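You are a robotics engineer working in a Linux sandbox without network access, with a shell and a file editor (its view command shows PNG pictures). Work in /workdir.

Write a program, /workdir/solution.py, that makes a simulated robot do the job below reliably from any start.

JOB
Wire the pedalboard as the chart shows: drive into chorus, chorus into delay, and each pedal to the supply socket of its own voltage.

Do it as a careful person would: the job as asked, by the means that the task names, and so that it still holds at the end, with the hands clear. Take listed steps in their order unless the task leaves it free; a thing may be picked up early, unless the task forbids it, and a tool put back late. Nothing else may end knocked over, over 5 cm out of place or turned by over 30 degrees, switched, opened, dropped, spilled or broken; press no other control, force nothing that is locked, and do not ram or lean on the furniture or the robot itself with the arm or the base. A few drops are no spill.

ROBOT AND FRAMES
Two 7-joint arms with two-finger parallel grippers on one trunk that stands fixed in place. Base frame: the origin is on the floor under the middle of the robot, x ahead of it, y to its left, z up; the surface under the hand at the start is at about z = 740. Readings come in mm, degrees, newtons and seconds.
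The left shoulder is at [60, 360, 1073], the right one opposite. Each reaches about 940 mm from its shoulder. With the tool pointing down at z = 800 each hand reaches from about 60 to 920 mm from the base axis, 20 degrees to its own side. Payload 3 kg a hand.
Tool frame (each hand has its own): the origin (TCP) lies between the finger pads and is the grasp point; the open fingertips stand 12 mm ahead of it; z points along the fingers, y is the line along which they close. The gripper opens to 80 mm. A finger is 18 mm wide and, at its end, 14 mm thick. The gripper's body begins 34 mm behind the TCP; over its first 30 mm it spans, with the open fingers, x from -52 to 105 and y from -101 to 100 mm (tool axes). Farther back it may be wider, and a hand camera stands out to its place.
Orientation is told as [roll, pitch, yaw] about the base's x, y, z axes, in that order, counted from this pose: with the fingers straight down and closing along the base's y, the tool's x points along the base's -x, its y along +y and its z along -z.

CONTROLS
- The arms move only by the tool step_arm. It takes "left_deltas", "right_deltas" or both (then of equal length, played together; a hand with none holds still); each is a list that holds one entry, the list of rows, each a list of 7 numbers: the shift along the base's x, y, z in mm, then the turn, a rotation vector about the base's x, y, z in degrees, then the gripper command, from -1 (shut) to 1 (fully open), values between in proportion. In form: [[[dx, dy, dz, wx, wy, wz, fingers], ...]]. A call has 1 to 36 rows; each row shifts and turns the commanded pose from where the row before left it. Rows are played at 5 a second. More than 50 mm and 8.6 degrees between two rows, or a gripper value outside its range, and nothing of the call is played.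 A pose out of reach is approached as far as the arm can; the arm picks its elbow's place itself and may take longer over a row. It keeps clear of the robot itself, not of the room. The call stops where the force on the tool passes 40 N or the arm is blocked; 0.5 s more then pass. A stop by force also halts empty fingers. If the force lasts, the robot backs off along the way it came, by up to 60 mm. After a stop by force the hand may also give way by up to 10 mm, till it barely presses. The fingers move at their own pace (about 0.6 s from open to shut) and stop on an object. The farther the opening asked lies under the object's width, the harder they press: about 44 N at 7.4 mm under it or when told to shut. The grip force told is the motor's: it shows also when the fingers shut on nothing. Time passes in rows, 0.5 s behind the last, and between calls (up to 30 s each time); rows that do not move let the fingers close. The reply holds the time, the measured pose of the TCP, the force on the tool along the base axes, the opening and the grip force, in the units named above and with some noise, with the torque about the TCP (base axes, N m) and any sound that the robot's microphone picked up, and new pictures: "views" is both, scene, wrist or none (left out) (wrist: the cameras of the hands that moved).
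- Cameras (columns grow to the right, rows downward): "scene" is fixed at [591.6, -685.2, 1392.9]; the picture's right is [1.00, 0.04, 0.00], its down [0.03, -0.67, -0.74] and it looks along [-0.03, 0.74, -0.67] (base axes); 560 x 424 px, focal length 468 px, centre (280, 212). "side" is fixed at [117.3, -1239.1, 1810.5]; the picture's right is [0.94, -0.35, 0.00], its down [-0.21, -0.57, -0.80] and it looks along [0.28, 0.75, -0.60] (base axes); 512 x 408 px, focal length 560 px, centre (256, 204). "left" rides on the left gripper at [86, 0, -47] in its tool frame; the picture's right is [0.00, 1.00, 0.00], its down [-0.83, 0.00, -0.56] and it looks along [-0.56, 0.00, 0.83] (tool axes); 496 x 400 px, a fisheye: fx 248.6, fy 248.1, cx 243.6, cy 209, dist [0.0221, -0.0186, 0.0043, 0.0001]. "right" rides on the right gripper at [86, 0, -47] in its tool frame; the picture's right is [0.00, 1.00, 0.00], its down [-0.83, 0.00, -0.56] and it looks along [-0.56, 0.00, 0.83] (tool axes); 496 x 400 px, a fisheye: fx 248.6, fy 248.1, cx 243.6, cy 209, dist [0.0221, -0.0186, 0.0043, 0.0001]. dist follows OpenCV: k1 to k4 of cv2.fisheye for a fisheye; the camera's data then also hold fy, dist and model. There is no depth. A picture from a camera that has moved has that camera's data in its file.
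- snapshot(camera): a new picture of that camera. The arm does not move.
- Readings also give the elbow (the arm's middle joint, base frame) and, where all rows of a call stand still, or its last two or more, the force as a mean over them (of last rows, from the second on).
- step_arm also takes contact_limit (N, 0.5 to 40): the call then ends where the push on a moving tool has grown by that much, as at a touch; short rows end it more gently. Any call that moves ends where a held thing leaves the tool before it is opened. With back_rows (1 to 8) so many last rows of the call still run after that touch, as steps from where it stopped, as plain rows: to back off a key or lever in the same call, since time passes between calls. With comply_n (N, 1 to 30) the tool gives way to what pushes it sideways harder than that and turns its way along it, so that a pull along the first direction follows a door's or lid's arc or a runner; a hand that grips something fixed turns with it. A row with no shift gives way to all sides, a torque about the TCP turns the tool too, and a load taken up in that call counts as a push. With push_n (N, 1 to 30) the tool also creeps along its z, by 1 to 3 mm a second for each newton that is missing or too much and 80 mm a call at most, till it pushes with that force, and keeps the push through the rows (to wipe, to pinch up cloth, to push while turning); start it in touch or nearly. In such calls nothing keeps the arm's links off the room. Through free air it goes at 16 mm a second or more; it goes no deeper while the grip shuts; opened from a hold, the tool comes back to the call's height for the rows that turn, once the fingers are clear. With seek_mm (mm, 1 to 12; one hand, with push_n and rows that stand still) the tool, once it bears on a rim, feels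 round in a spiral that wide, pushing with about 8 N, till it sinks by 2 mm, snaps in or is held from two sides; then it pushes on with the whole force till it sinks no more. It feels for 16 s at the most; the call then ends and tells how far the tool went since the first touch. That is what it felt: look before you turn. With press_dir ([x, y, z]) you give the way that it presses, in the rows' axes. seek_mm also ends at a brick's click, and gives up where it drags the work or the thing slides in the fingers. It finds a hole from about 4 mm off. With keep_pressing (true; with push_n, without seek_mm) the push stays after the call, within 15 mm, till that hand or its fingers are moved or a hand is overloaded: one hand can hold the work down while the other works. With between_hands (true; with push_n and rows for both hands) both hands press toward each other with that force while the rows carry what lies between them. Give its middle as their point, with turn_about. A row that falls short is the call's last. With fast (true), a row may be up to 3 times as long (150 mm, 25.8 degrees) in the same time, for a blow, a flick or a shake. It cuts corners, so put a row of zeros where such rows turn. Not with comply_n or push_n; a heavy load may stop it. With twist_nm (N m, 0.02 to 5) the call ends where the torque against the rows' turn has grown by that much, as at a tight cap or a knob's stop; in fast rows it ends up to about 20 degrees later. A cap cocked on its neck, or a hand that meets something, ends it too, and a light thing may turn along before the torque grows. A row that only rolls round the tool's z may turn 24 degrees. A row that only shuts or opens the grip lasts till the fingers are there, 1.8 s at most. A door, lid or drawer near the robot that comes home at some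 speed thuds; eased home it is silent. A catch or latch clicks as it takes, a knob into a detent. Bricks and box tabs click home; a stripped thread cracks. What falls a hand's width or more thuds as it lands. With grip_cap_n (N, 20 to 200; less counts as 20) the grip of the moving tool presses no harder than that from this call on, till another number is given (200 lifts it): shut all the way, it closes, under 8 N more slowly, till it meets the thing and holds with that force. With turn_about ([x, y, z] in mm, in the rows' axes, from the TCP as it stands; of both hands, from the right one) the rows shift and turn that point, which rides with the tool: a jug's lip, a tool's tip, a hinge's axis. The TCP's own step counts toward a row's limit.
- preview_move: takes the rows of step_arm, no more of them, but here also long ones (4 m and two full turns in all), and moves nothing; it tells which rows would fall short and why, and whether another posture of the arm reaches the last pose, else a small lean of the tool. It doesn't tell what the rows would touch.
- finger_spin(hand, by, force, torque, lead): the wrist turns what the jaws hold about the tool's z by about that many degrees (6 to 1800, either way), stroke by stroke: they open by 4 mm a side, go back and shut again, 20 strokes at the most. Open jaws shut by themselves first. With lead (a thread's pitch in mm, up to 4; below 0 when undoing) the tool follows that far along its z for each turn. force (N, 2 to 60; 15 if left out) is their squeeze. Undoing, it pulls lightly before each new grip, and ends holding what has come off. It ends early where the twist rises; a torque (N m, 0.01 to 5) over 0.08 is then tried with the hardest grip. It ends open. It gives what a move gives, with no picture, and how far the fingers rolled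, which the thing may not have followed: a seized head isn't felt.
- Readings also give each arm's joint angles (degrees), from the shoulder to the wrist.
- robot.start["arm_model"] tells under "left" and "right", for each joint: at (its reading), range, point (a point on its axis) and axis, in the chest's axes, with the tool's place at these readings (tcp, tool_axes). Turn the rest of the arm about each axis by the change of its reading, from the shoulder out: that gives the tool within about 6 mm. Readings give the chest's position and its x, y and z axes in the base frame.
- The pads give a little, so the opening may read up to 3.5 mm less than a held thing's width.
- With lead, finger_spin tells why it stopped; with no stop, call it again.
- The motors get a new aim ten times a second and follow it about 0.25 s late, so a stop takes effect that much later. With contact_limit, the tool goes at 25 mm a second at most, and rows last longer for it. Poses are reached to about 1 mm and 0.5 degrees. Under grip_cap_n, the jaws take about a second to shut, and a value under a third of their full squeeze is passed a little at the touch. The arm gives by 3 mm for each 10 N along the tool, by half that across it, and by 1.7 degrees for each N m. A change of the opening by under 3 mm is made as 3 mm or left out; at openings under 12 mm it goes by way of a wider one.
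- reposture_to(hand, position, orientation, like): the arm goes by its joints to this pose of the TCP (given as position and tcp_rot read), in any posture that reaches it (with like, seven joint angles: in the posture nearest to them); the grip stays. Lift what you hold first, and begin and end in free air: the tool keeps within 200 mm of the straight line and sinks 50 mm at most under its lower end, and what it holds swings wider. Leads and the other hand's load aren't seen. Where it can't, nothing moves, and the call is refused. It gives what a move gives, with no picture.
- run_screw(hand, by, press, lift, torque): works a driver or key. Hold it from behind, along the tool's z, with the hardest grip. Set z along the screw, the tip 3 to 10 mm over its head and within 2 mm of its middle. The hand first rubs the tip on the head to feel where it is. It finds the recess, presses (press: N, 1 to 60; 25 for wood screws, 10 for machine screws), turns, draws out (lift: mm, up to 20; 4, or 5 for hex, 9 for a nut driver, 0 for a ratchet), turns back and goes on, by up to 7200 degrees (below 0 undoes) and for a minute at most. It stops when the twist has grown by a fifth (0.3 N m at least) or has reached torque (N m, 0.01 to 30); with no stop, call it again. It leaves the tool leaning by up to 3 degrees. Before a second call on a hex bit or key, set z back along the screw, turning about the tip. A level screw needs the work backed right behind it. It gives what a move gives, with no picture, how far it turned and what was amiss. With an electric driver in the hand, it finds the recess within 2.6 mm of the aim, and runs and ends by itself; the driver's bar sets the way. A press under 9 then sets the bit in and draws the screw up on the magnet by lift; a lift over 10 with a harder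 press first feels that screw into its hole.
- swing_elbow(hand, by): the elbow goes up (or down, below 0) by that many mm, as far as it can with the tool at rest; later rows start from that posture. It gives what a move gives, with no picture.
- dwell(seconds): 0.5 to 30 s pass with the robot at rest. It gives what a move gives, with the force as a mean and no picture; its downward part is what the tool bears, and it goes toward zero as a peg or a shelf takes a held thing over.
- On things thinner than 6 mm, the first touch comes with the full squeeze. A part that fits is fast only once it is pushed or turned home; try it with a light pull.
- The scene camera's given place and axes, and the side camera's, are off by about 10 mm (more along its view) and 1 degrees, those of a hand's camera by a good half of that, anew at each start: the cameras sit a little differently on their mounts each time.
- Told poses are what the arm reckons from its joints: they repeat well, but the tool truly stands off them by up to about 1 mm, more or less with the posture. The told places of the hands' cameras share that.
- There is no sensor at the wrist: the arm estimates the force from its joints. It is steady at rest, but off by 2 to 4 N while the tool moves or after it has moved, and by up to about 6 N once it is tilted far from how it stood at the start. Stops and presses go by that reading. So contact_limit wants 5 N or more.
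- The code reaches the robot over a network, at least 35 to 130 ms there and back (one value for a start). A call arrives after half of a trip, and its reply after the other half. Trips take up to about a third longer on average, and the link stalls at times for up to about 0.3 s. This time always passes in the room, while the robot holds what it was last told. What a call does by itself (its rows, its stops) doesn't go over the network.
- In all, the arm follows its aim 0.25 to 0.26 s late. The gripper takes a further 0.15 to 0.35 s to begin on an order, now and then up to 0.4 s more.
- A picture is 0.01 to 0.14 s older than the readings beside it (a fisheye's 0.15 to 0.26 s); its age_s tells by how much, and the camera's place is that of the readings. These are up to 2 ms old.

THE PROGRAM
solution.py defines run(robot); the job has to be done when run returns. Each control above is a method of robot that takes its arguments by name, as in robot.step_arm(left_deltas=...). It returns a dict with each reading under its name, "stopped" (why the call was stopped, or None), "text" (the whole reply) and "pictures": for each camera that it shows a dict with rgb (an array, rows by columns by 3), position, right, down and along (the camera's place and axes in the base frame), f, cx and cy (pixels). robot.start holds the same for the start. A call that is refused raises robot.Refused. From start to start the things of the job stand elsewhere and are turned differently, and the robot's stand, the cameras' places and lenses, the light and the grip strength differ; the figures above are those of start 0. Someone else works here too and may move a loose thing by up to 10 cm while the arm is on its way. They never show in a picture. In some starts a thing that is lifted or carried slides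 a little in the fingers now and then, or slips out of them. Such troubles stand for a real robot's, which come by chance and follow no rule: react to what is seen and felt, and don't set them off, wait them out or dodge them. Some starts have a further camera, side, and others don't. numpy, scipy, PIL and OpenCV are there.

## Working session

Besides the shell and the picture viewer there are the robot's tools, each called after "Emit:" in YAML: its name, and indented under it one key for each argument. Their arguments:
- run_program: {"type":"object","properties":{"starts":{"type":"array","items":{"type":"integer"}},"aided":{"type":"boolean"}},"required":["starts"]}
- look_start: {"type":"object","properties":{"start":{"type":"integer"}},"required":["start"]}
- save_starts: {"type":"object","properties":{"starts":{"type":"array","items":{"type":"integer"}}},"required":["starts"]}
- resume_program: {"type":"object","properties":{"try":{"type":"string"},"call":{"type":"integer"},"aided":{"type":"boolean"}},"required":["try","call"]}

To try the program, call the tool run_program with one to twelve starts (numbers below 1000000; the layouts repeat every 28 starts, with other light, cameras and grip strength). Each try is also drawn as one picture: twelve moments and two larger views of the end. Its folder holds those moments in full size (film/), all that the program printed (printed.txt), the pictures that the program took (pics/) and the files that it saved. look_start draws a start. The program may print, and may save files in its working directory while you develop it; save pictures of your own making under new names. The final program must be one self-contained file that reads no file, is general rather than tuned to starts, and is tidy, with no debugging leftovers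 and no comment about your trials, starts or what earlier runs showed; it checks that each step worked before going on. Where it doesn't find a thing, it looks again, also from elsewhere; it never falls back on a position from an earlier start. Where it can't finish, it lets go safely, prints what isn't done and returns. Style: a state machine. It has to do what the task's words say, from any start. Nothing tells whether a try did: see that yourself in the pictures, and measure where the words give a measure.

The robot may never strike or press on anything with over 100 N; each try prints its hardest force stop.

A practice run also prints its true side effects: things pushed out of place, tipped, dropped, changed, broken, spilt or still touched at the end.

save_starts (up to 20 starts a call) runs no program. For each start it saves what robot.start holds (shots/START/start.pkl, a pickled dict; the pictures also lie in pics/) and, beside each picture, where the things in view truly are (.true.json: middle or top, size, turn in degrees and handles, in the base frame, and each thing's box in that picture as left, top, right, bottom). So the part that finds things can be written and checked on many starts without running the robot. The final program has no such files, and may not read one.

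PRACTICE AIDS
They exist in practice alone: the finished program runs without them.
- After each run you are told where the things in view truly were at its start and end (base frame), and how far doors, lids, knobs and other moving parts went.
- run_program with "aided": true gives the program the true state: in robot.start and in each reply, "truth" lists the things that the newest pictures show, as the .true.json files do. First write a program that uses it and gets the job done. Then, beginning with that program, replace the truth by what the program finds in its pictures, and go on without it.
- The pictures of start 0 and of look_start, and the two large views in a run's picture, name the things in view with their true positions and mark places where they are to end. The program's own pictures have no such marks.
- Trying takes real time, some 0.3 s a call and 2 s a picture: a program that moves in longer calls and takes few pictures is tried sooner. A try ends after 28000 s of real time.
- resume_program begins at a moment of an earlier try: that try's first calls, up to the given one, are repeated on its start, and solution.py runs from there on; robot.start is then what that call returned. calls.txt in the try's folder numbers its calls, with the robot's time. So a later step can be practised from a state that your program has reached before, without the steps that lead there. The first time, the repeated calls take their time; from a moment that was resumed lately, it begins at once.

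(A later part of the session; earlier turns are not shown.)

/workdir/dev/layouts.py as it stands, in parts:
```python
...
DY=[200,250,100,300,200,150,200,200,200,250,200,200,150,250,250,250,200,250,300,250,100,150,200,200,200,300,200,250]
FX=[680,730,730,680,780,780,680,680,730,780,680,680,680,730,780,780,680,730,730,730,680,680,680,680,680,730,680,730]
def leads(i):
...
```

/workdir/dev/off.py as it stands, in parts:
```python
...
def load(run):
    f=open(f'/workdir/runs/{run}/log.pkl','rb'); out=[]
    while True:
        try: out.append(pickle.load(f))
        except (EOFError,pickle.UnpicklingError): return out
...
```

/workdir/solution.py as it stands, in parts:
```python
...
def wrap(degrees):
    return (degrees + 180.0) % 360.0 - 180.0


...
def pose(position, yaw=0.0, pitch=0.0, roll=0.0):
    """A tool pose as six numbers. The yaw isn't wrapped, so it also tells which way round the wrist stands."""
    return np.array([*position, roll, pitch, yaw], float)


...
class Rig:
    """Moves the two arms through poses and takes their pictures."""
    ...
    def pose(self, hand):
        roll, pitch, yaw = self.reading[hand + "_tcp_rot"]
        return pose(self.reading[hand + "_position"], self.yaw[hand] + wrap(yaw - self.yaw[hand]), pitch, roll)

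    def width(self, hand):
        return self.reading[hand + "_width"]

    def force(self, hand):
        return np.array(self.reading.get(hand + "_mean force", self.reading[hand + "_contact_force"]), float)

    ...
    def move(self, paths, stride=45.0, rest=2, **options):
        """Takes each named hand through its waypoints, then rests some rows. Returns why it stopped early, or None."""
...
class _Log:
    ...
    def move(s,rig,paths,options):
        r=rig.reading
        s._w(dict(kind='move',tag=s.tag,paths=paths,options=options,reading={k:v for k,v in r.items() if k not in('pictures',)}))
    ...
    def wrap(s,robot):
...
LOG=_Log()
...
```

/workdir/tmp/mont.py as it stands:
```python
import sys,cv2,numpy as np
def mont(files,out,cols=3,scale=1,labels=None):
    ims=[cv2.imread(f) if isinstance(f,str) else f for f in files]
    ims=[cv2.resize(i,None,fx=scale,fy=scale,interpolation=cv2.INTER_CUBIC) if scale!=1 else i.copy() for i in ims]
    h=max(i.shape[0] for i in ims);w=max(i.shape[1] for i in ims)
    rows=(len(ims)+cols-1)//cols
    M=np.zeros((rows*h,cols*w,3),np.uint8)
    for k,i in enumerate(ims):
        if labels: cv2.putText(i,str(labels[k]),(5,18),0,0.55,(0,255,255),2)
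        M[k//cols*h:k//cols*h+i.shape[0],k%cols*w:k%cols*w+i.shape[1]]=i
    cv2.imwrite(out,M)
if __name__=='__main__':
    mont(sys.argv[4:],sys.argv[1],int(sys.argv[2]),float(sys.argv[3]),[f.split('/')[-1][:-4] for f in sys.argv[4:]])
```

```bash
cd /workdir && cat src/c_table.py src/d_rig.py src/e_survey.py src/z_dev.py
```

```text
# ---------------------------------------------------------------- the leads on the table

@dataclass(frozen=True)
class Kind:
    """The sizes of a kind of lead. A plug is a pin, a round body and a tapered relief, which the cable leaves."""
    name: str
    diameter: float
    pin: float
    cable: float
    gauge: float
    body: float = 27.0
    relief: float = 10.0

    @property
    def nose(self):
        return self.body / 2 + self.pin

    @property
    def heel(self):
        return self.body / 2 + self.relief


PATCH = Kind("patch", diameter=14.0, pin=30.0, cable=190.0, gauge=4.7)
POWER = Kind("power", diameter=11.0, pin=9.5, cable=450.0, gauge=3.7)


@dataclass(eq=False)
class Plug:
    """A loose plug: the middle of its body, the heading of its pin, and its cable as far as it was traced."""
    kind: Kind
    centre: np.ndarray
    heading: float
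    score: float
    cable: np.ndarray = None

    def point(self, ahead):
        return self.centre + ahead * unit(self.heading)[:2]


def board_outline(board):
    """Corner points of the board, of each box and of its knobs, as convex solids."""
    low, high = board.span()
    solids = [((2.5, -125), (low - 11, high + 11), (11, 25))]
    for box in BOXES:
        half = 54 if box == "supply" else 47
        solids.append(((0, -120), (board.offsets[box] - half, board.offsets[box] + half), (25, BOX_HEIGHT + 1)))
    solids.append(((-28, -120), (low, high), (25, 78)))
    return [np.array([board.place(out, left, TABLE_Z + z) for out, left, z in itertools.product(*solid)])
            for solid in solids]


def open_sight(view, board):
    """The pixels that show neither the lens's rim, nor the own fingers, nor the board."""
    rows, columns = view.rgb.shape[:2]
    pixels = np.stack(np.meshgrid(np.arange(columns), np.arange(rows)), axis=-1)
    mask = np.linalg.norm(pixels - view.centre, axis=-1) < 1.03 * view.focal[0]
    mask[:2], mask[:, :2], mask[:, -2:] = False, False, False
    edge = view.project(view.tcp + np.array([[11.0, y, FINGERTIP + 2] for y in (-55, 0, 55)]) @ view.tool.T)
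    mask[int(edge[:, 1].min()):] = False
    mask = mask.astype(np.uint8)
    blend = np.linspace(0, 1, 40)[:, None]
    for solid in board_outline(board):
        for a, b in itertools.combinations(range(0, 8, 2), 2):
            low, high = (view.project(solid[a + k] + blend * (solid[b + k] - solid[a + k])) for k in (0, 1))
            cv2.fillPoly(mask, [np.round(np.concatenate([low, high[::-1]])).astype(np.int32)], 0)
    return mask


class Map:
    """A level plane seen from above, pieced together from views: how black and how red it is at each place."""

    def __init__(self, views, board, low, high, step, height):
        self.low, self.step = np.array(low, float), step
        shape = np.ceil((np.array(high) - low) / step).astype(int)
        self.rgb = np.zeros((*shape, 3), np.uint8)
        self.black, self.red = np.zeros(shape, np.float32), np.zeros(shape, np.float32)
        nearest = np.full(shape, np.inf, np.float32)
        for view in views:
            first = np.clip((view.position[:2] - 400 - self.low) / step, 0, shape - 1).astype(int)
            last = np.clip((view.position[:2] + 400 - self.low) / step, first + 1, shape).astype(int)
            window = np.s_[first[0]:last[0], first[1]:last[1]]
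            grid = plane_grid([*(self.low + first * step), TABLE_Z + height], [step, 0, 0], [0, step, 0],
                              *(last - first))
            layers = view.resample(grid, np.dstack([view.rgb, 255 * open_sight(view, board)]))
            rgb, seen = layers[..., :3], layers[..., 3] > 250
            distance = np.where(seen, np.linalg.norm(grid[..., :2] - view.position[:2], axis=-1), np.inf)
            better = distance < nearest[window]
            if better.any():
                for whole, part in zip((nearest, self.rgb, self.black, self.red),
                                       (distance, rgb, *self._classify(rgb, seen))):
                    whole[window][better] = part[better]
        self.seen = np.isfinite(nearest).astype(np.float32)

    def _classify(self, rgb, seen):
        red, green, blue = (rgb[..., k].astype(np.float32) for k in range(3))
        value = np.maximum(np.maximum(red, green), blue)
        usual = np.percentile(value[seen], 75)
        coarse = cv2.resize(np.minimum(value, 1.1 * usual) * seen, None, fx=self.step / 4, fy=self.step / 4,
                            interpolation=cv2.INTER_AREA)
        ground = cv2.blur(cv2.dilate(coarse, np.ones((9, 9), np.uint8)), (5, 5))
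        ground = np.maximum(cv2.resize(ground, value.shape[::-1]), 0.5 * usual)
        black = np.clip((0.82 - value / ground) / 0.42, 0, 1)
        redness = np.clip(((red - np.maximum(green, blue)) / (red + 10) - 0.17) / 0.33, 0, 1)
        return black * (1 - redness), redness * np.clip(value / ground / 0.3 - 0.5, 0, 1)

    def colour(self, kind):
        return self.red if kind is PATCH else self.black

    def sample(self, layer, points):
        index = (np.asarray(points)[..., :2] - self.low) / self.step
        return ndimage.map_coordinates(layer, np.moveaxis(index, -1, 0), order=1)

    def points(self, mask):
        return np.argwhere(mask) * self.step + self.low


def placed(shape, centres, headings):
    """The points of a flat shape for each pair of centre and heading."""
    angle = np.radians(np.asarray(headings, float))[..., None]
    x = shape[:, 0] * np.cos(angle) - shape[:, 1] * np.sin(angle)
    y = shape[:, 0] * np.sin(angle) + shape[:, 1] * np.cos(angle)
    return np.asarray(centres)[..., None, :2] + np.stack([x, y], axis=-1)


def lattice(xs, ys):
    return np.array(list(itertools.product(xs, ys)), float)


def plug_likeness(table, kind, centres, headings, margin):
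    """How well a plug's outline fits at these places: its colour inside it, and something else around it."""
    half, radius = kind.body / 2, kind.diameter / 2
    lengthwise = np.linspace(margin - half, half - margin, 6)
    parts = ((lattice(lengthwise, [margin - radius, 0, radius - margin]), 1.0),
             (lattice([-half - 3, -half - 7, -half - 12], [0]), 0.3),
             (lattice(lengthwise, [radius + margin + 0.5]), -0.25),
             (lattice(lengthwise, [-radius - margin - 0.5]), -0.25),
             (lattice([half + margin + 1, half + margin + 5, half + 14], [1.5 - radius, 0, radius - 1.5]), -0.4),
             (lattice([-half - 5, -half - 9], [-radius - 0.5, radius + 0.5]), -0.15))
    layer = table.colour(kind) + 0.4 * (1 - table.seen)
    return sum(weight * table.sample(layer, placed(shape, centres, headings)).mean(axis=-1)
               for shape, weight in parts) / 1.3


def polish_plug(table, plug, margin):
    """The plug moved to where its outline fits best."""
    centre, heading, score = plug.centre, plug.heading, plug.score
    for size in (1.5, 1.0, 0.6, 0.3):
        steps = np.array(list(itertools.product((-2, -1, 0, 1, 2), repeat=3))) * size
        centres, headings = placed(steps[:, :2], centre, heading), heading + 2.5 * steps[:, 2]
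        scores = plug_likeness(table, plug.kind, centres, headings, margin)
        weights = np.exp((scores - scores.max()) / 0.006)
        weights /= weights.sum()
        centre, heading, score = weights @ centres, weights @ headings, scores.max()
    return Plug(plug.kind, centre, wrap(heading), float(score))


def find_plugs(table, kind, margin=2.0, least=0.55):
    """All that looks like a loose plug of this kind, the best first."""
    solid = (table.colour(kind) > 0.6).astype(np.uint8)
    depth = cv2.distanceTransform(solid, cv2.DIST_L2, 5) * table.step
    spine = (depth > 0.33 * kind.diameter) & (depth < kind.diameter) & (depth > cv2.dilate(depth, None) - table.step / 2)
    seeds = table.points(spine)
    if not len(seeds):
        return []
    seeds = seeds[np.unique(np.round(seeds / 2.5), axis=0, return_index=True)[1]]
    headings = np.arange(0, 360, 10.0)
    scores = plug_likeness(table, kind, seeds[:, None], headings[None], margin)
    rough, plugs = [], []
    for seed in np.argsort(-scores.max(axis=1)):
        if scores[seed].max() < least - 0.15 or len(rough) >= 24:
            break
        if all(np.linalg.norm(seeds[seed] - other.centre) > 9 for other in rough):
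            rough.append(Plug(kind, seeds[seed], headings[scores[seed].argmax()], 0.0))
    for plug in sorted((polish_plug(table, plug, margin) for plug in rough), key=lambda plug: -plug.score):
        offsets = [placed((plug.centre - other.centre)[None], [0, 0], -other.heading)[0] for other in plugs]
        if plug.score > least and all(abs(x) > kind.body or abs(y) > 0.7 * kind.diameter for x, y in offsets):
            plugs.append(plug)
    return plugs


class Trace:
    """All likely courses of the cable that leaves a plug, grown step by step along its colour."""
    STEP = 6.0
    TURNS = np.array([0, -3, 3, -7, 7, -12, 12, -19, 19], float)

    def __init__(self, table, miss, plug, beam=350):
        points, angles, costs = plug.point(-plug.kind.heel)[None], np.array([plug.heading + 180]), np.zeros(1)
        self.layers = [(points, angles, costs, None)]
        for _ in range(int(plug.kind.cable / self.STEP) + 5):
            parents = np.repeat(np.arange(len(costs)), len(self.TURNS))
            turns = np.tile(self.TURNS, len(costs))
            angles = angles[parents] + turns
            strides = self.STEP * np.stack([np.cos(np.radians(angles)), np.sin(np.radians(angles))], axis=1)
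            points = points[parents] + strides
            costs = (costs[parents] + (turns / 22) ** 2 + 0.5 * table.sample(miss, points)
                     + 0.5 * table.sample(miss, points - strides / 2))
            order = np.argsort(costs)
            cells = np.round(np.column_stack([points / 2.5, angles % 360 / 8])[order]).astype(np.int64)
            keep = order[np.sort(np.unique(cells @ [1 << 30, 1 << 10, 1], return_index=True)[1])[:beam]]
            points, angles, costs = points[keep], angles[keep], costs[keep]
            self.layers.append((points, angles, costs, parents[keep]))

    def best(self, closing_cost):
        """The cheapest course, where closing_cost(length, points, headings) is added for ending there."""
        totals = [costs + closing_cost(k * self.STEP, points, angles)
                  for k, (points, angles, costs, _) in enumerate(self.layers)]
        last = int(np.argmin([total.min() for total in totals]))
        index, course = int(totals[last].argmin()), []
        for points, _, _, parents in self.layers[last::-1]:
            course.append(points[index])
            index = None if parents is None else parents[index]
        return float(totals[last].min()), np.array(course[::-1])

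    def to_plug(self, plug):
        """Cost and course if the cable ends in this loose plug."""
        def closing(length, points, angles):
            gap = placed(points - plug.point(-plug.kind.heel), [0, 0], -plug.heading)
            return ((gap[:, 1] / 4) ** 2 + (np.maximum(np.abs(gap[:, 0]) - self.STEP, 0) / 4) ** 2
                    + (wrap(angles - plug.heading) / 35) ** 2 + ((length - gap[:, 0] - plug.kind.cable) / 9) ** 2)
        return self.best(closing)

    def to_socket(self, kind, heel):
        """Cost and course if the cable rises to a seated plug's heel; that raised part isn't traced."""
        def closing(length, points, angles):
            rest, gap = kind.cable - length, heel[:2] - points
            distance, bearing = np.linalg.norm(gap, axis=1), np.degrees(np.arctan2(gap[:, 1], gap[:, 0]))
            return (((distance - 0.85 * rest) / 18) ** 2 + (wrap(angles - bearing) / 50) ** 2
                    + (0.02 * rest if 70 <= rest <= 110 else 1e3))
        return self.best(closing)

    def to_nowhere(self, kind):
        """Cost and course if the cable's other end isn't seen."""
        return self.best(lambda length, *_: 0.3 * abs(kind.cable - length))


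def miss_costs(table, kind):
    """What it costs a traced cable to pass each place: nothing on the middle of its colour, little where hidden."""
    own = cv2.GaussianBlur(table.colour(kind), (0, 0), 1.0 / table.step)
    other = table.colour(POWER if kind is PATCH else PATCH)
    cover = np.maximum(cv2.dilate(1 - table.seen, None, iterations=2), 0.9 * cv2.dilate(other, None))
    return np.minimum(1.6 * np.clip(1 - own / 0.8, 0, 1), 1.6 - 1.25 * cover).astype(np.float32)


# ---------------------------------------------------------------- the arms

class Trouble(Exception):
    """A step went wrong in a way that the job has to react to."""


def pose(position, yaw=0.0, pitch=0.0, roll=0.0):
    """A tool pose as six numbers. The yaw isn't wrapped, so it also tells which way round the wrist stands."""
    return np.array([*position, roll, pitch, yaw], float)


def camera_pose(position, yaw=0.0, pitch=0.0, roll=0.0):
    """The tool pose that puts the hand's camera at this position."""
    return pose(np.asarray(position, float) - tool_axes(roll, pitch, yaw) @ CAMERA_IN_TOOL, yaw, pitch, roll)


class Rig:
    """Moves the two arms through poses and takes their pictures."""

    def __init__(self, robot):
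        self.robot = robot
        self.reading = robot.start
        self.mounts = {hand: np.zeros(6) for hand in HANDS}
        self.yaw = {hand: self.reading[hand + "_tcp_rot"][2] for hand in HANDS}
        self.opening = {hand: 80.0 for hand in HANDS}
        self.sounds = []

    def pose(self, hand):
        roll, pitch, yaw = self.reading[hand + "_tcp_rot"]
        return pose(self.reading[hand + "_position"], self.yaw[hand] + wrap(yaw - self.yaw[hand]), pitch, roll)

    def width(self, hand):
        return self.reading[hand + "_width"]

    def force(self, hand):
        return np.array(self.reading.get(hand + "_mean force", self.reading[hand + "_contact_force"]), float)

    def _trace(self, hand, waypoints, stride):
        """Poses one row apart along straight lines through the waypoints."""
        poses = [self.pose(hand)]
        for target in waypoints:
            change = target - poses[-1]
            count = math.ceil(max(np.linalg.norm(change[:3]) / stride, np.linalg.norm(change[3:]) / 8.0, 1e-6))
            poses += list(np.linspace(poses[-1], target, count + 1)[1:])
        return poses

    def _rows(self, hand, poses):
        rows = []
        for before, after in zip(poses, poses[1:]):
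            turn = Rotation.from_matrix(tool_axes(*after[3:]) @ tool_axes(*before[3:]).T).as_rotvec(degrees=True)
            rows.append([float(x) for x in (*(after[:3] - before[:3]), *turn, self.opening[hand] / 40.0 - 1.0)])
        return rows

    def move(self, paths, stride=45.0, rest=2, **options):
        """Takes each named hand through its waypoints, then rests some rows. Returns why it stopped early, or None."""
        traces = {hand: self._trace(hand, waypoints, stride) for hand, waypoints in paths.items()}
        length = max(len(trace) for trace in traces.values()) + rest
        traces = {hand: trace + trace[-1:] * (length - len(trace)) for hand, trace in traces.items()}
        for first in range(0, length - 1, 36):
            pieces = {hand: trace[first:first + 37] for hand, trace in traces.items()}
            deltas = {hand + "_deltas": [self._rows(hand, piece)] for hand, piece in pieces.items()}
            self.reading = self.robot.step_arm(**deltas, views="none", **options)
            self.sounds.append(str(self.reading.get("heard", "")))
            for hand, piece in pieces.items():
                gaps = [np.linalg.norm(step[:3] - self.reading[hand + "_position"])
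                        + abs(wrap(step[5] - self.reading[hand + "_tcp_rot"][2])) for step in piece]
                self.yaw[hand] = piece[int(np.argmin(gaps))][5]
            LOG.move(self, paths, options)  #DEV
            if self.reading["stopped"]:
                return self.reading["stopped"]
        return None

    def reaches(self, hand, waypoints):
        """Whether the arm can follow these waypoints from where it stands."""
        poses = [self.pose(hand)]
        for target in waypoints:
            count = math.ceil(abs(target[5] - poses[-1][5]) / 120.0 + 1e-6)
            poses += list(np.linspace(poses[-1], target, count + 1)[1:])
        try:
            reply = self.robot.preview_move(**{hand + "_deltas": [self._rows(hand, poses)]})
        except self.robot.Refused:
            return False
        return "fall short" not in reply["text"]

    def look(self, hand):
        view = View(hand, self.robot.snapshot(camera=hand)["pictures"][hand], self.mounts[hand], self.pose(hand))
        LOG.look(self, view)  #DEV
        return view

    def look_from(self, poses):
        """Takes the hands to these poses, lets them settle and returns their pictures."""
        if self.move({hand: [target] for hand, target in poses.items()}, rest=4):
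            raise Trouble("the arm was stopped on its way to a viewpoint")
        return [self.look(hand) for hand in poses]


# ---------------------------------------------------------------- finding the board

# Camera stands for the calibration, about a socket: (distance in front, height above, yaw, pitch, roll).
CALIBRATION_STANDS = ((140, 135, 0, 0, 0), (135, 135, 42, 0, 0), (135, 135, -42, 0, 0), (105, 165, 0, 25, 0),
                      (135, 140, 0, 5, 22), (135, 140, 0, 5, -22), (165, 110, 0, -15, 0), (125, 92, 0, 0, 0))


def search_pedals(rig):
    """Rough places of the pedals, from the first pictures or else from other viewpoints."""
    views = [View(hand, rig.robot.start["pictures"][hand], rig.mounts[hand], rig.pose(hand)) for hand in HANDS]
    for x, y in ((560, 200), (480, 330), (640, 200)):
        places = spot_pedals(views)
        if places:
            return places
        views = rig.look_from({hand: pose([x, SIDE[hand] * y, 1060]) for hand in HANDS})
    return spot_pedals(views)


def first_board(rig, pedals):
    """A first estimate of the board from the rows of sockets, and the views that gave it."""
    ends = sorted(pedals.values(), key=lambda place: place[1])
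    middle = np.mean(ends, axis=0)
    along = unit(90)
    views, places = [], {box: [] for box in BOXES}
    for shift, back in ((-55, 190), (55, 190), (-150, 160), (0, 150)):
        views += rig.look_from({hand: camera_pose(middle + [-back, shift + SIDE[hand] * 165, back])
                                for hand in HANDS})
        for view in views[-2:]:
            for box, trio in find_socket_rows(find_holes(view, middle, along), along).items():
                place = locate_row(view, trio)
                if abs(place[2] - middle[2]) < 30 and abs(place[0] - middle[0]) < 70:
                    places[box].append((np.linalg.norm(place - view.position), place))
        if all(places.values()):
            nearest = {box: min(places[box], key=lambda entry: entry[0])[1] for box in BOXES}
            origin = np.mean(list(nearest.values()), axis=0)
            origin[2] = middle[2]
            line = np.array(list(nearest.values()))
            yaw = -math.degrees(math.atan(np.polyfit(line[:, 1], line[:, 0], 1)[0]))
            return Board(origin, yaw, {box: (nearest[box] - origin) @ unit(yaw + 90) for box in BOXES}), views
    return None, views


def calibration_views(rig, board):
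    """Pictures of the outer boxes from many sides, and a close one of the inner boxes."""
    order = sorted(BOXES, key=board.offsets.get)
    outer, inner = {"left": order[3], "right": order[0]}, {"left": order[2], "right": order[1]}
    views = []
    for out, height, yaw, pitch, roll in CALIBRATION_STANDS:
        stand = -out * unit(board.yaw + yaw) + height * UP - 1.5 * roll * board.along
        views += rig.look_from({hand: camera_pose(board.socket(outer[hand], 1) - SIDE[hand] * 15 * board.along + stand,
                                                  board.yaw + yaw, pitch, roll) for hand in HANDS})
    for hand in HANDS:
        aims = {other: board.socket(outer[other], 1) + SIDE[other] * 50 * board.along for other in HANDS}
        aims[hand] = board.socket(inner[hand], 1) + SIDE[hand] * 25 * board.along
        rig.move({other: [camera_pose(aims[other] - 140 * board.inward + 110 * UP, board.yaw)] for other in HANDS},
                 rest=4)
        views.append(rig.look(hand))
    return views


def calibrate(views, board, mounts):
    """The board and the camera mounts that explain these views, with the errors of the sightings."""
    sightings = []
    for view in views:
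        rows = find_socket_rows(find_holes(view, board.origin, board.along), board.along)
        for box, trio in rows.items():
            if np.linalg.norm(locate_row(view, trio) - board.socket(box, 1)) < 45:
                sightings += [(view, box, index, hole[0]) for index, hole in enumerate(trio)]
    if len(sightings) < 36:
        raise Trouble("too few sockets were seen")
    board, mounts, _ = adjust(sightings, board, mounts)
    sightings = []
    for view in views:
        view.set_mount(mounts[view.hand])
        holes = find_holes(view, board.origin, board.along)
        for box, index in itertools.product(BOXES, range(3)):
            socket = board.socket(box, index)
            if np.linalg.norm(socket - view.position) < 260:
                sightings += [(view, box, index, hole[0]) for hole in holes
                              if hole[2] == box and np.linalg.norm(hole[1] - socket) < 3.0]
    if any(sum(view.hand == hand for view, *_ in sightings) < 18 for hand in HANDS):
        raise Trouble("the sightings of the sockets don't agree")
    return adjust(sightings, board, mounts)


import pickle, time
class _Log:
    def __init__(s): s.items=[]; s.tag=''; s.f=None; s.t0=time.time()
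    def _w(s,item):
        if s.f is None: s.f=open('log.pkl','wb')
        pickle.dump(item,s.f); s.f.flush()
    def move(s,rig,paths,options):
        r=rig.reading
        s._w(dict(kind='move',tag=s.tag,paths=paths,options=options,reading={k:v for k,v in r.items() if k not in('pictures',)}))
    def look(s,rig,view):
        s._w(dict(kind='look',tag=s.tag,hand=view.hand,picture=view.picture,mount=rig.mounts[view.hand].copy(),pose=rig.pose(view.hand),width=rig.width(view.hand),time=rig.reading['time_s'],truth=getattr(s,'truth',None)))
    def note(s,name,**kw): s._w(dict(kind='note',name=name,tag=s.tag,**kw))
    def wrap(s,robot):
        class P:
            def __getattr__(_,n):
                f=getattr(robot,n)
                if n!='snapshot': return f
                def g(**k):
                    r=f(**k); s.truth=r.get('truth'); return r
                return g
        return P()
LOG=_Log()
```

```bash
cd /workdir && cat dev/off.py dev/layouts.py dev/e4.py tmp/t8.py
```

```text
import pickle,sys,glob,os
sys.path.insert(0,'/workdir/tmp')
from mont import mont
exec(''.join(open(f).read() for f in sorted(glob.glob('/workdir/src/[a-y]_*.py'))))
def load(run):
    f=open(f'/workdir/runs/{run}/log.pkl','rb'); out=[]
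    while True:
        try: out.append(pickle.load(f))
        except (EOFError,pickle.UnpicklingError): return out
def note(L,name): return [e for e in L if e['kind']=='note' and e['name']==name]
def getboard(L,name='board'):
    n=note(L,name)[0]; b=n['board']; return Board(b['origin'],b['yaw'],b['offsets']), n.get('mounts')
def views(L,tags=None,mounts=None):
    out=[]
    for e in L:
        if e['kind']=='look' and (tags is None or any(e['tag'].startswith(t) for t in tags)):
            v=View(e['hand'],e['picture'],e['mount'] if mounts is None else mounts[e['hand']],e['pose']); v.e=e; v.opening=e['width']; out.append(v)
    return out

def draw(table,plugs,scale=1,layer=None):
    im=table.rgb[...,::-1].copy() if layer is None else cv2.cvtColor((np.clip(layer,0,1)*255).astype(np.uint8),cv2.COLOR_GRAY2BGR)
    if scale!=1: im=cv2.resize(im,None,fx=scale,fy=scale)
    im=np.ascontiguousarray(im[::-1,::-1]); H,W=im.shape[:2]
    px=lambda p:np.round(np.array([W-1,H-1])-((np.asarray(p)[...,:2]-table.low)/table.step*scale)[...,::-1]).astype(np.int32)
    cols=[(255,0,0),(0,200,0),(0,200,255),(255,0,255),(255,255,0),(0,128,255)]
    for k,p in enumerate(plugs):
        c=cols[k%6]; k_=p.kind
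        cv2.polylines(im,[px(placed(np.array([[-13.5,-1],[13.5,-1],[k_.nose,0],[13.5,1],[-13.5,1]])*[1,k_.diameter/2+1],p.centre,p.heading))],True,c,1)
        cv2.putText(im,'%d:%.2f'%(k,p.score),tuple(map(int,px(p.centre)+[-20,-12])),0,0.4,c,1)
        if p.cable is not None: cv2.polylines(im,[px(p.cable)],False,c,1)
    return im
import json,glob,numpy as np
DY=[200,250,100,300,200,150,200,200,200,250,200,200,150,250,250,250,200,250,300,250,100,150,200,200,200,300,200,250]
FX=[680,730,730,680,780,780,680,680,730,780,680,680,680,730,780,780,680,730,730,730,680,680,680,680,680,730,680,730]
def leads(i):
    best=max((json.load(open(f))['things'] for f in glob.glob(f'/workdir/shots/{i}/pics/*.true.json')),key=lambda t:sum('plug' in x['name'] for x in t))
    out=[]
    for t in best:
        if 'lead' in t['name']: out.append(dict(kind=t['name'][:5],ends=np.array(t['corners'])[:,:2],plugs=[]))
        elif 'plug' in t['name']:
            c=np.array(t['centre'][:2]); e=out[-1]['ends']; e=e[np.argmin(np.linalg.norm(e-c,axis=1))]
            out[-1]['plugs'].append((c,np.degrees(np.arctan2(*(c-e)[::-1]))))
    return out
def run(robot):
    rig=Rig(LOG.wrap(robot))
    LOG.tag='search'; pedals=search_pedals(rig)
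    LOG.tag='first'; board,views=first_board(rig,pedals)
    LOG.note('first',board=vars(board))
    LOG.tag='calib'; views+=calibration_views(rig,board)
    t=time.process_time()
    board,rig.mounts,err=calibrate(views,board,rig.mounts)
    LOG.note('board',board=vars(board),mounts=rig.mounts,err=err)
    LOG.tag='table'
    c=board.coordinates(board.place(0,np.mean(board.span()),0))[1]
    for sh in (-115,115):
        rig.look_from({h:camera_pose(board.place(165,c+sh+SIDE[h]*230,1030),board.yaw,25) for h in HANDS})
    print(np.round(board.origin,1),round(board.yaw,2),np.round([board.socket(b,1)[1] for b in BOXES],1),len(err),np.round(np.median(err),2),np.round(np.percentile(err,90),2),'cpu %.1f real %.0f'%(time.process_time()-t,time.time()-LOG.t0))
exec(open('dev/off.py').read())
import time
ims=[]
for run in ('008_start21','008_start4'):
    L=load(run); b,m=getboard(L); V=views(L,['table','first'],m);t=time.time()
    T=Map(V,b,b.origin[:2]+[-400,-560],b.origin[:2]+[120,560],1.0,4); print(time.time()-t)
    allp=[]
    for kind in (POWER,PATCH):
        P=find_plugs(T,kind); print(time.time()-t,[(np.round(p.centre).tolist(),round(p.heading),round(p.score,2)) for p in P])
        ms=miss_costs(T,kind)
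        for p in P:
            tr=Trace(T,ms,p); r=[tr.to_plug(q) for q in P]; print([round(min(x[0],999),1) for x in r]); p.cable=min(r,key=lambda x:x[0])[1]
        print(time.time()-t); allp+=P
    ims+=[draw(T,allp),draw(T,[],layer=T.black+.5*T.red+.25*(1-T.seen))]
mont(ims,'tmp/a.png',2,0.9)
```

```bash
cd /workdir && cat tmp/mont.py && python3 tmp/t8.py && ls shots/0/pics && cat shots/0/pics/*scene*.true.json | head -c 3500
```

```text
import sys,cv2,numpy as np
def mont(files,out,cols=3,scale=1,labels=None):
    ims=[cv2.imread(f) if isinstance(f,str) else f for f in files]
    ims=[cv2.resize(i,None,fx=scale,fy=scale,interpolation=cv2.INTER_CUBIC) if scale!=1 else i.copy() for i in ims]
    h=max(i.shape[0] for i in ims);w=max(i.shape[1] for i in ims)
    rows=(len(ims)+cols-1)//cols
    M=np.zeros((rows*h,cols*w,3),np.uint8)
    for k,i in enumerate(ims):
        if labels: cv2.putText(i,str(labels[k]),(5,18),0,0.55,(0,255,255),2)
        M[k//cols*h:k//cols*h+i.shape[0],k%cols*w:k%cols*w+i.shape[1]]=i
    cv2.imwrite(out,M)
if __name__=='__main__':
    mont(sys.argv[4:],sys.argv[1],int(sys.argv[2]),float(sys.argv[3]),[f.split('/')[-1][:-4] for f in sys.argv[4:]])
1.120140552520752
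1.5598387718200684 [([606.0, 94.0], 80, 0.95), ([524.0, -391.0], -101, 0.94), ([406.0, -259.0], -141, 0.92), ([693.0, 239.0], 78, 0.79), ([655.0, -257.0], -88, 0.73), ([490.0, 193.0], 105, 0.69), ([779.0, -578.0], -57, 0.67), ([667.0, -114.0], -82, 0.61), ([660.0, 32.0], -99, 0.61), ([499.0, 159.0], -67, 0.58), ([702.0, -181.0], -87, 0.57)]
[999, 2.0, 657.4, 999, 484.5, 999, 999, 999, 999, 999, 999]
[2.0, 999, 999, 999, 766.6, 939.5, 999, 320.1, 101.3, 999, 989.0]
[311.9, 999, 999, 999, 999, 2.2, 999, 999, 999, 20.2, 999]
[786.1, 999, 999, 999, 1.9, 999, 999, 235.9, 962.6, 999, 46.3]
[336.6, 999, 999, 1.8, 999, 999, 999, 598.0, 161.3, 999, 797.2]
[918.0, 999, 2.2, 999, 999, 999, 999, 999, 999, 999, 999]
[999, 999, 999, 999, 999, 999, 999, 999, 999, 999, 999]
[999, 999, 999, 233.9, 999, 999, 999, 999, 581.4, 999, 999]
[999, 999, 999, 913.8, 999, 999, 999, 999, 999, 999, 999]
[999, 999, 999, 999, 999, 999, 999, 999, 999, 999, 999]
[653.5, 999, 999, 61.0, 999, 999, 999, 944.2, 345.4, 999, 999]
3.6087918281555176
3.725484609603882 [([606.0, 288.0], 105, 1.0), ([644.0, -378.0], -83, 0.94), ([650.0, 57.0], -80, 0.93), ([634.0, -140.0], 90, 0.91)]
[223.9, 999, 0.3, 999]
[999, 224.2, 999, 0.8]
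[0.4, 999, 221.9, 999]
[999, 0.6, 999, 223.6]
3.914997100830078
0.6266379356384277
1.0325229167938232 [([641.0, -311.0], -92, 0.92), ([673.0, -195.0], -115, 0.9), ([652.0, 278.0], 102, 0.89), ([592.0, 331.0], 94, 0.82), ([598.0, -161.0], -90, 0.8), ([657.0, 174.0], -112, 0.67), ([776.0, -135.0], 98, 0.65), ([685.0, -440.0], 100, 0.61), ([776.0, -95.0], 92, 0.6), ([777.0, -190.0], -86, 0.57)]
[999, 661.3, 342.3, 999, 582.0, 25.0, 999, 999, 969.7, 705.6]
[999, 999, 2.1, 188.4, 999, 37.8, 999, 999, 999, 868.9]
[364.3, 1.9, 999, 999, 102.0, 999, 312.7, 999, 224.8, 230.9]
[999, 254.1, 999, 999, 1.7, 999, 999, 999, 999, 999]
[999, 999, 129.1, 1.5, 999, 294.7, 999, 999, 999, 999]
[999, 999, 999, 999, 999, 999, 999, 999, 999, 999]
[999, 999, 999, 999, 999, 999, 999, 999, 999, 999]
[999, 999, 999, 999, 999, 999, 999, 460.2, 999, 999]
[999, 999, 999, 999, 999, 999, 993.0, 999, 999, 999]
[999, 999, 849.3, 999, 999, 750.9, 999, 999, 999, 999]
2.69795823097229
2.8652870655059814 [([724.0, 318.0], 96, 0.99), ([753.0, 83.0], -80, 0.83), ([794.0, -345.0], -77, 0.81), ([759.0, -108.0], 106, 0.8)]
[224.4, 0.4, 999, 999]
[0.3, 223.1, 999, 999]
[999, 999, 223.5, 0.5]
[999, 999, 0.8, 225.4]
3.0485775470733643
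000_left.json
000_left.png
000_left.true.json
000_right.json
000_right.png
000_right.true.json
000_scene.json
000_scene.png
000_scene.true.json
000_side.json
000_side.png
000_side.true.json
{"time_s": 0.0, "things": [{"name": "patch lead", "centre": [677.0, 201.0, 743.0], "corners": [[673.0, 106.0, 747.0], [673.0, 106.0, 747.0], [683.0, 296.0, 747.0], [683.0, 296.0, 747.0]], "top_z": 747.0, "box": [334, 144, 338, 191]}, {"name": "patch plug", "centre": [685.0, 327.0, 747.0], "size": [14.0, 14.0, 66.0], "yaw": 177.0, "tilt": 90, "foot_top_z": [739.0, 755.0], "box": [335, 130, 340, 145]}, {"name": "patch plug", "centre": [671.0, 75.0, 747.0], "size": [14.0, 14.0, 66.0], "yaw": -3.0, "tilt": 90, "foot_top_z": [739.0, 755.0], "box": [333, 191, 340, 213]}, {"name": "patch lead", "centre": [616.0, -186.0, 743.0], "corners": [[600.0, -280.0, 747.0], [600.0, -280.0, 747.0], [633.0, -92.0, 747.0], [633.0, -92.0, 747.0]], "top_z": 747.0, "box": [300, 259, 320, 344]}, {"name": "patch plug", "centre": [638.0, -62.0, 747.0], "size": [14.0, 14.0, 66.0], "yaw": 170.0, "tilt": 90, "foot_top_z": [739.0, 755.0], "box": [317, 235, 326, 261]}, {"name": "patch plug", "centre": [595.0, -310.0, 747.0], "size": [14.0, 14.0, 66.0], "yaw": -10.0, "tilt": 90, "foot_top_z": [739.0, 755.0], "box": [290, 344, 304, 383]}, {"name": "power lead", "centre": [492.0, -85.0, 742.0], "corners": [[455.0, 137.0, 745.0], [528.0, -307.0, 745.0], [528.0, -307.0, 745.0], [455.0, 137.0, 745.0]], "top_z": 745.0, "box": [237, 181, 255, 358]}, {"name": "power plug", "centre": [452.0, 157.0, 745.0], "size": [11.0, 11.0, 46.0], "yaw": -171.0, "tilt": 90, "foot_top_z": [740.0, 751.0], "box": [236, 170, 241, 182]}, {"name": "power plug", "centre": [532.0, -328.0, 745.0], "size": [11.0, 11.0, 46.0], "yaw": -171.0, "tilt":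 90, "foot_top_z": [740.0, 751.0], "box": [251, 358, 259, 387]}, {"name": "power lead", "centre": [594.0, 129.0, 742.0], "corners": [[570.0, -95.0, 745.0], [570.0, -95.0, 745.0], [618.0, 352.0, 745.0], [618.0, 352.0, 745.0]], "top_z": 745.0, "box": [285, 132, 312, 258]}, {"name": "power plug", "centre": [621.0, 373.0, 745.0], "size": [11.0, 11.0, 46.0], "yaw": 174.0, "tilt": 90, "foot_top_z": [740.0, 751.0], "box": [310, 123, 315, 133]}, {"name": "power plug", "centre": [568.0, -116.0, 745.0], "size": [11.0, 11.0, 46.0], "yaw": 174.0, "tilt": 90, "foot_top_z": [740.0, 751.0], "box": [280, 258, 288, 277]}, {"name": "power lead", "centre": [650.0, 29.0, 742.0], "corners": [[651.0, 254.0, 745.0], [649.0, -196.0, 745.0], [649.0, -196.0, 745.0], [651.0, 254.0, 745.0]], "top_z": 745.0, "box": [321, 154, 333, 303]}, {"name": "power plug", "centre": [651.0, 275.0, 745.0], "size": [11.0, 11.0, 46.0], "yaw": 180.0, "tilt": 90, "foot_top_z": [740.0, 751.0], "box": [322, 144, 327, 155]}, {"name": "power plug", "centre": [649.0, -217.0, 745.0], "size": [11.0, 11.0, 46.0], "yaw": 180.0, "tilt": 90, "foot_top_z": [740.0, 751.0], "box": [326, 303, 333, 327]}, {"name": "thumb wheel", "centre": [516.0, -456.0, 758.0], "size": [18.0, 18.0, 5.0], "yaw": -90.0, "tilt": 0, "foot_top_z": [756.0, 761.0]}]}
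```

View /workdir/start0/pics/000_scene.png

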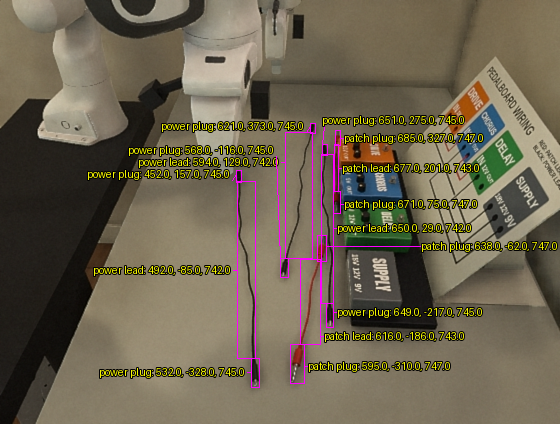

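```bash
cd /workdir && cat > tmp/t9.py <<'E'
import sys;sys.path.insert(0,'dev');sys.path.insert(0,'tmp')
from layouts import *
from mont import mont
import cv2
ims=[]
S=0.4
for i in range(28):
    im=np.full((int(460*S),int(1060*S),3),255,np.uint8)
    c=DY[i]-188.5
    px=lambda p:(int((530-(p[1]-c))*S),int((FX[i]+130-p[0])*S))
    for k,off in enumerate((0,-118,-236,-370)):
        h=54 if k==3 else 47
        cv2.rectangle(im,px((FX[i],DY[i]+off+h)),px((FX[i]+120,DY[i]+off-h)),(170,170,170),-1)
    for l in leads(i):
        col=(0,0,255) if l['kind']=='patch' else (0,0,0)
        e=l['ends']; e=np.unique(e,axis=0)
        cv2.line(im,px(e[0]),px(e[-1]),col,1)
        for c_,h in l['plugs']:
            u=np.array([np.cos(np.radians(h)),np.sin(np.radians(h))]); L=33 if l['kind']=='patch' else 23
            cv2.line(im,px(c_-L*u),px(c_+L*u),col,4)
    cv2.putText(im,'%d F%d c%d'%(i,FX[i],c),(3,14),0,0.45,(255,0,0),1)
    cv2.rectangle(im,(0,0),(im.shape[1]-1,im.shape[0]-1),(0,0,0),1)
    ims.append(im)
mont(ims,'tmp/a.png',4,1)
E
python3 tmp/t9.py
```

```text
(no output)
```

View /workdir/tmp/a.png

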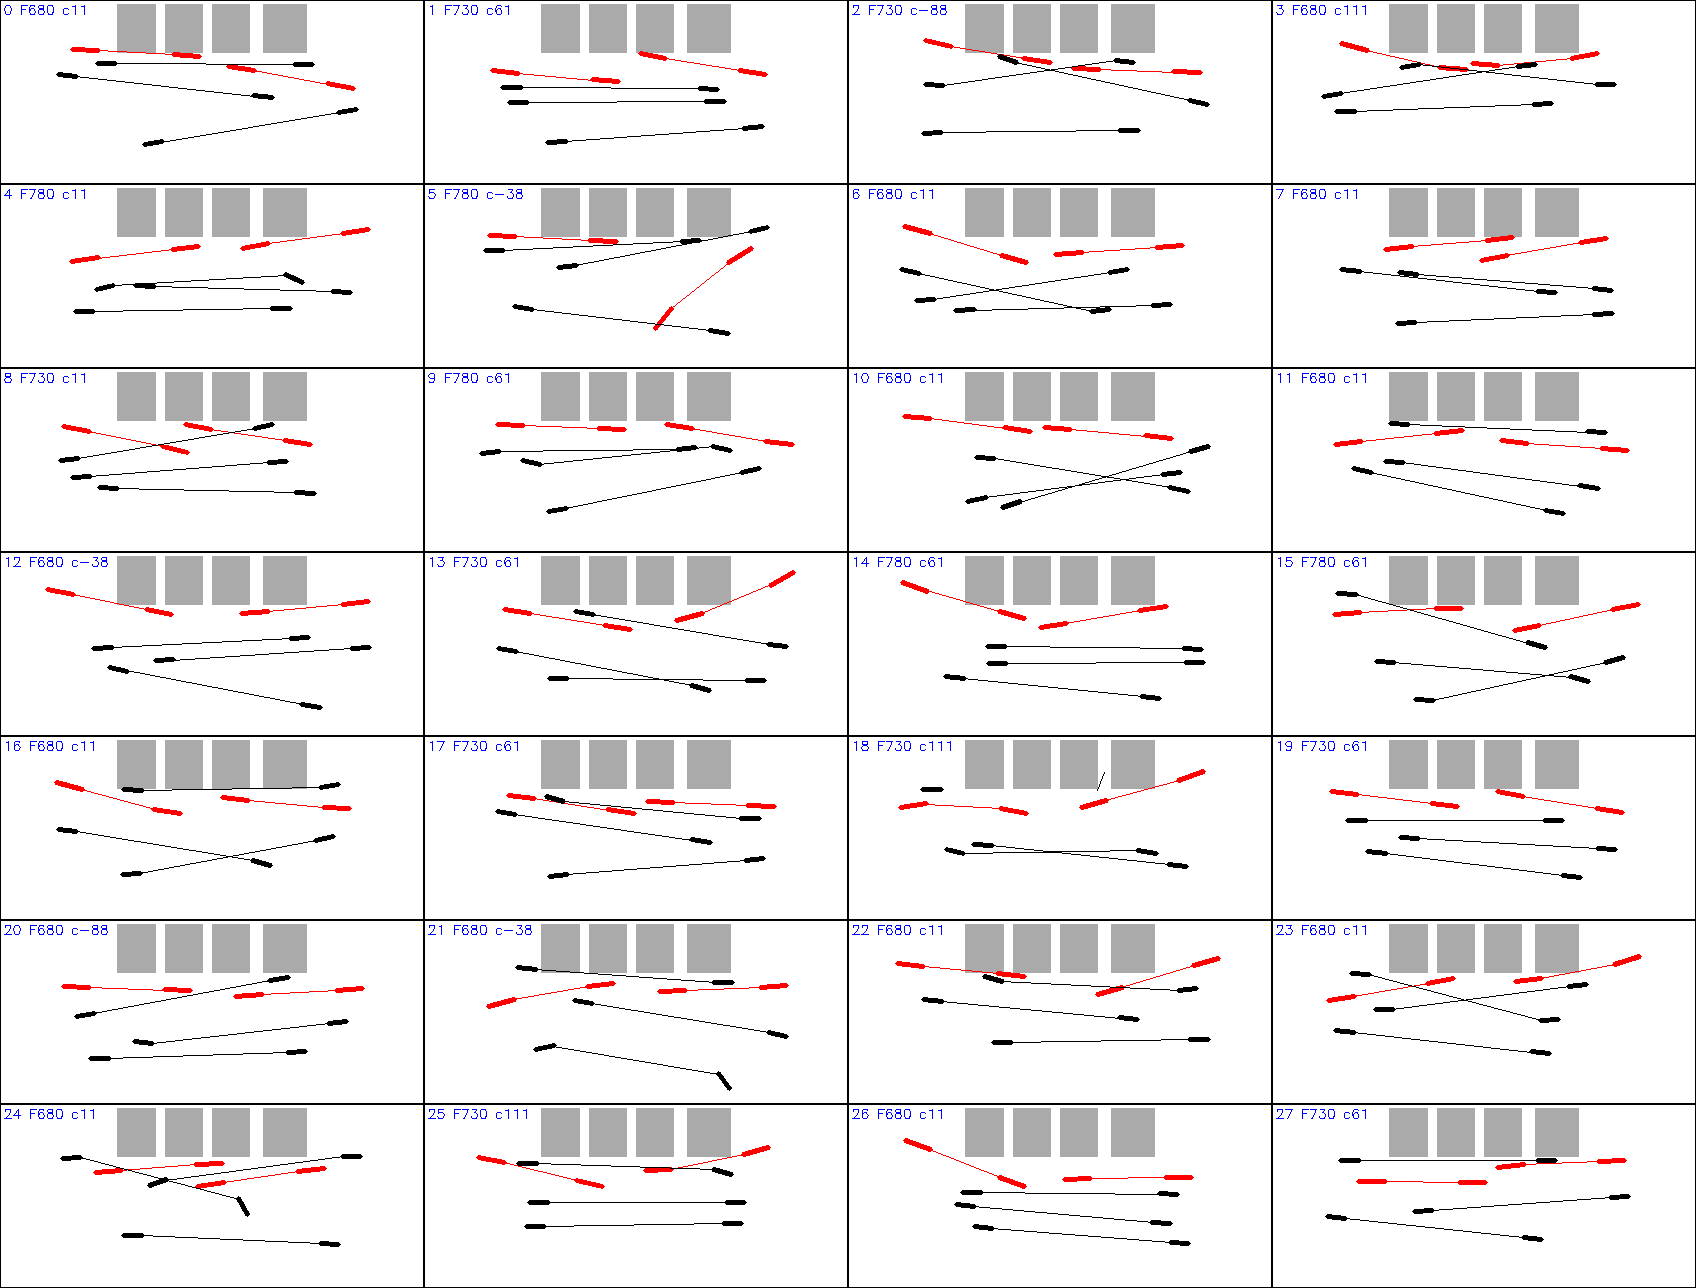

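```bash
cd /workdir && python3 -c "
import pickle,numpy as np
s=pickle.load(open('shots/0/start.pkl','rb'))
print([k for k in s])
m=s['arm_model']
for h in ('left','right'):
    print(h,{k:v for k,v in m[h].items() if k!='joints'} if isinstance(m[h],dict) else '')
    for j in m[h]['joints']: print(j)
"; cat dev/e3.py dev/lib0.py
```

```text
['stopped', 'text', 'time_s', 'left_position', 'left_tcp_rot', 'left_contact_force', 'left_wrist_torque', 'left_width', 'left_finger_force', 'left_joint angles', 'left_elbow', 'right_position', 'right_tcp_rot', 'right_contact_force', 'right_wrist_torque', 'right_width', 'right_finger_force', 'right_joint angles', 'right_elbow', 'chest position', 'chest axes', 'pictures', 'arm_model']
left {'at': [6.78, -3.88, 6.9, 135.66, 0.62, 48.21, 13.27], 'range': [[-164.0, 164.0], [-99.0, 99.0], [-164.0, 164.0], [6.0, 174.0], [-164.0, 164.0], [-33.0, 179.0], [-209.0, 119.0]], 'point': [[60.0, 360.0, 0.0], [60.0, 360.0, 0.0], [38.8, 362.5, 315.3], [118.8, 343.0, 320.8], [450.7, 264.0, 126.3], [450.7, 264.0, 126.3], [536.3, 243.8, 19.3]], 'axis': [[0.0, 0.0, -1.0], [0.1181, 0.993, 0.0], [0.0671, -0.008, -0.9977], [0.2362, 0.9717, 0.0081], [-0.7255, 0.1708, 0.6667], [0.2292, 0.9734, 0.0], [0.0003, -0.0001, 1.0]], 'slides': [False, False, False, False, False, False, False], 'tcp': [536.3, 243.8, -80.7], 'tool_axes': [[-1.0, -0.0004, 0.0003], [-0.0004, 1.0, 0.0001], [-0.0003, 0.0001, -1.0]]}
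def G(w): return w/40-1
def show(rep):
    t=rep['text'].split('\n'); print('   ',[l for l in t if not l.startswith(('left_','right_','chest','time','right joints'))], [k for k in rep if not k.startswith(('left_','right','chest','time'))])
    print('   ',[(t['centre'],t['yaw'],t['tilt']) for t in rep.get('truth',[]) if t['name']=='power plug' and t['centre'][2]>752])
def run(robot):
    x=X(robot)
    x.go('left',[560,200,900],ori(0,0,-90))
    for dy,dz in((3,0),(0,3),(-2.5,-2.5),(5,3)):
        x.go('right',[654,-169.4+dy,783.6+dz],ori(),hold=2,tag=f'aim {dy} {dz}')
        rep=x.go('right',hold=3,push_n=16,seek_mm=6,press_dir=[1,0,0],tag='seek',views='wrist'); show(rep)
        rep=x.go('right',hold=3,tag='rest'); 
        p,_=x.pose('right')
        rep=x.go('right',p+[-1,0,0],hold=2,tag='back1'); 
        for i in range(3):
            p,_=x.pose('right')
            rep=x.go('right',p+[-2,0,0],hold=2,tag='back2');  print(rep.get('heard'))
        p,_=x.pose('right')
        rep=x.go('right',[650,p[1],p[2]],hold=2,step=4,tag='out'); show(rep)
    x.save()
import math, pickle, time
import numpy as np, cv2
from scipy.spatial.transform import Rotation as Rot
R0 = np.diag([-1.0, 1.0, -1.0])
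def ori(roll=0,pitch=0,yaw=0):
    return Rot.from_euler('xyz',[roll,pitch,yaw],degrees=True).as_matrix()@R0
class X:
    def __init__(s,robot):
        s.r=robot; s.last=robot.start; s.g={h:(s.last[h+'_width']/40-1 if s.last[h+'_finger_force']<5 else -1) for h in('left','right')}; s.log=[]
        for h in s.g: s.g[h]=float(np.clip(s.g[h],-1,1))
    def pose(s,h):
        return np.array(s.last[h+'_position'],float), ori(*s.last[h+'_tcp_rot'])
    def keep(s,rep,tag=''):
        s.last=rep; s.log.append((tag,rep)); return rep
    def go(s,h,p=None,R=None,g=None,views='none',step=40,tag='',hold=0,**kw):
        p0,Rr=s.pose(h)
        p=p0 if p is None else np.array(p,float); R=Rr if R is None else R
        w=Rot.from_matrix(R@Rr.T).as_rotvec(degrees=True); d=p-p0
        n=int(max(1,math.ceil(np.linalg.norm(d)/step),math.ceil(np.linalg.norm(w)/8)))
        if g is not None: s.g[h]=g
        rows=[list(map(float,d/n))+list(map(float,w/n))+[s.g[h]]]*n+[[0]*6+[s.g[h]]]*hold
        t=time.time()
        for i in range(0,len(rows),36):
            rep=s.r.step_arm(**{h+'_deltas':[rows[i:i+36]]},views=views if i+36>=len(rows) else 'none',**kw)
        s.keep(rep,tag)
        print(tag,h,'t',rep['time_s'],'want',np.round(p,1),'got',rep[h+'_position'],rep[h+'_tcp_rot'],'F',rep[h+'_contact_force'],'w',rep[h+'_width'],rep[h+'_finger_force'],'stop',rep['stopped'])
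        return rep
    def snap(s,cam,tag=''):
        rep=s.r.snapshot(camera=cam); s.log.append((tag,dict(s.last,**rep))); return rep
    def save(s,name='log.pkl'):
        pickle.dump(s.log,open(name,'wb'))Traceback (most recent call last):
  File "<string>", line 8, in <module>
    for j in m[h]['joints']: print(j)
             ~~~~^^^^^^^^^^
KeyError: 'joints'
```

```bash
cd /workdir && cat > dev/x.py <<'E'

def truth_plugs(rep,name):
    out=[];lead=None
    for t in rep.get('truth',[]):
        if t['name']==name+' lead': lead=np.array(t['corners'])
        if t['name']==name+' plug':
            c=np.array(t['centre']); e=lead[np.argmin(np.linalg.norm(lead-c,axis=1))]; d=c-e
            out.append((c,round(math.degrees(math.atan2(d[1],d[0]))),round(math.degrees(math.asin(d[2]/np.linalg.norm(d))))))
    return out
def shot(rig,name,cam='scene'):
    r=rig.robot.snapshot(camera=cam); print('  ',[(c.tolist(),h,t) for c,h,t in truth_plugs(r,name)]); return r
def st(rig,h,tag,why=None):
    print(tag,rig.reading['time_s'],np.round(rig.pose(h),1),'F',rig.force(h),'w',rig.width(h),why,rig.reading.get('heard'))
def grab(rig,h,xy,yaw,opening=28,pitch=0):
    rig.opening[h]=opening
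    rig.move({h:[pose([*xy,830],yaw,pitch)]}); rig.move({h:[pose([*xy,764],yaw,pitch)]},stride=20)
    why=rig.move({h:[pose([*xy,745],yaw,pitch)]},stride=2,contact_limit=6); st(rig,h,'touch',why)
    rig.move({h:[rig.pose(h)+[0,0,1,0,0,0]]}); rig.opening[h]=0; rig.move({h:[]},rest=5); st(rig,h,'shut')
def put(rig,h,sock,kind,dz):
    x=sock[0]-kind.nose-3
    rig.move({h:[pose([x,sock[1],sock[2]+dz])]},stride=12,rest=3); st(rig,h,'aim')
    why=rig.move({h:[]},rest=4,push_n=20,seek_mm=6,press_dir=[1,0,0]); st(rig,h,'seek',why); print([ (k,v) for k,v in rig.reading.items() if 'went' in k])
E
cat > dev/e5.py <<'E'
def run(robot):
    rig=Rig(LOG.wrap(robot)); h='right'
    rig.move({'left':[pose([520,400,990])]})
    grab(rig,h,[597.2,-298],-100)
    rig.move({h:[pose([597,-298,790],-100),pose([520,-200,880],-40),pose([500,-80,1030],70)]},rest=4); st(rig,h,'up'); shot(rig,'patch')
    rig.move({h:[]},rest=5); shot(rig,'patch'); shot(rig,'patch','side')
    rig.move({h:[pose([500,-80,960],70)]},stride=25); shot(rig,'patch')
    rig.move({h:[pose([520,-30,890],60)]},stride=25); shot(rig,'patch')
    rig.move({h:[pose([560,25,840],35),pose([625,52,810],0)]},stride=25); shot(rig,'patch')
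    put(rig,h,[680,52,776.4],PATCH,6.0); shot(rig,'patch')
    rig.opening[h]=22; rig.move({h:[]},rest=4); rig.move({h:[rig.pose(h)+[0,0,70,0,0,0]]},stride=15); st(rig,h,'off')
    rig.move({h:[pose([450,-200,1000])]}); shot(rig,'patch')
E
cat > mk.sh <<'E'
#!/bin/bash
cd /workdir; cat src/[a-z]_*.py "$@" > solution.py; python3 -m py_compile solution.py
E
chmod +x mk.sh; ./mk.sh dev/x.py dev/e5.py
```

```text
(no output)
```

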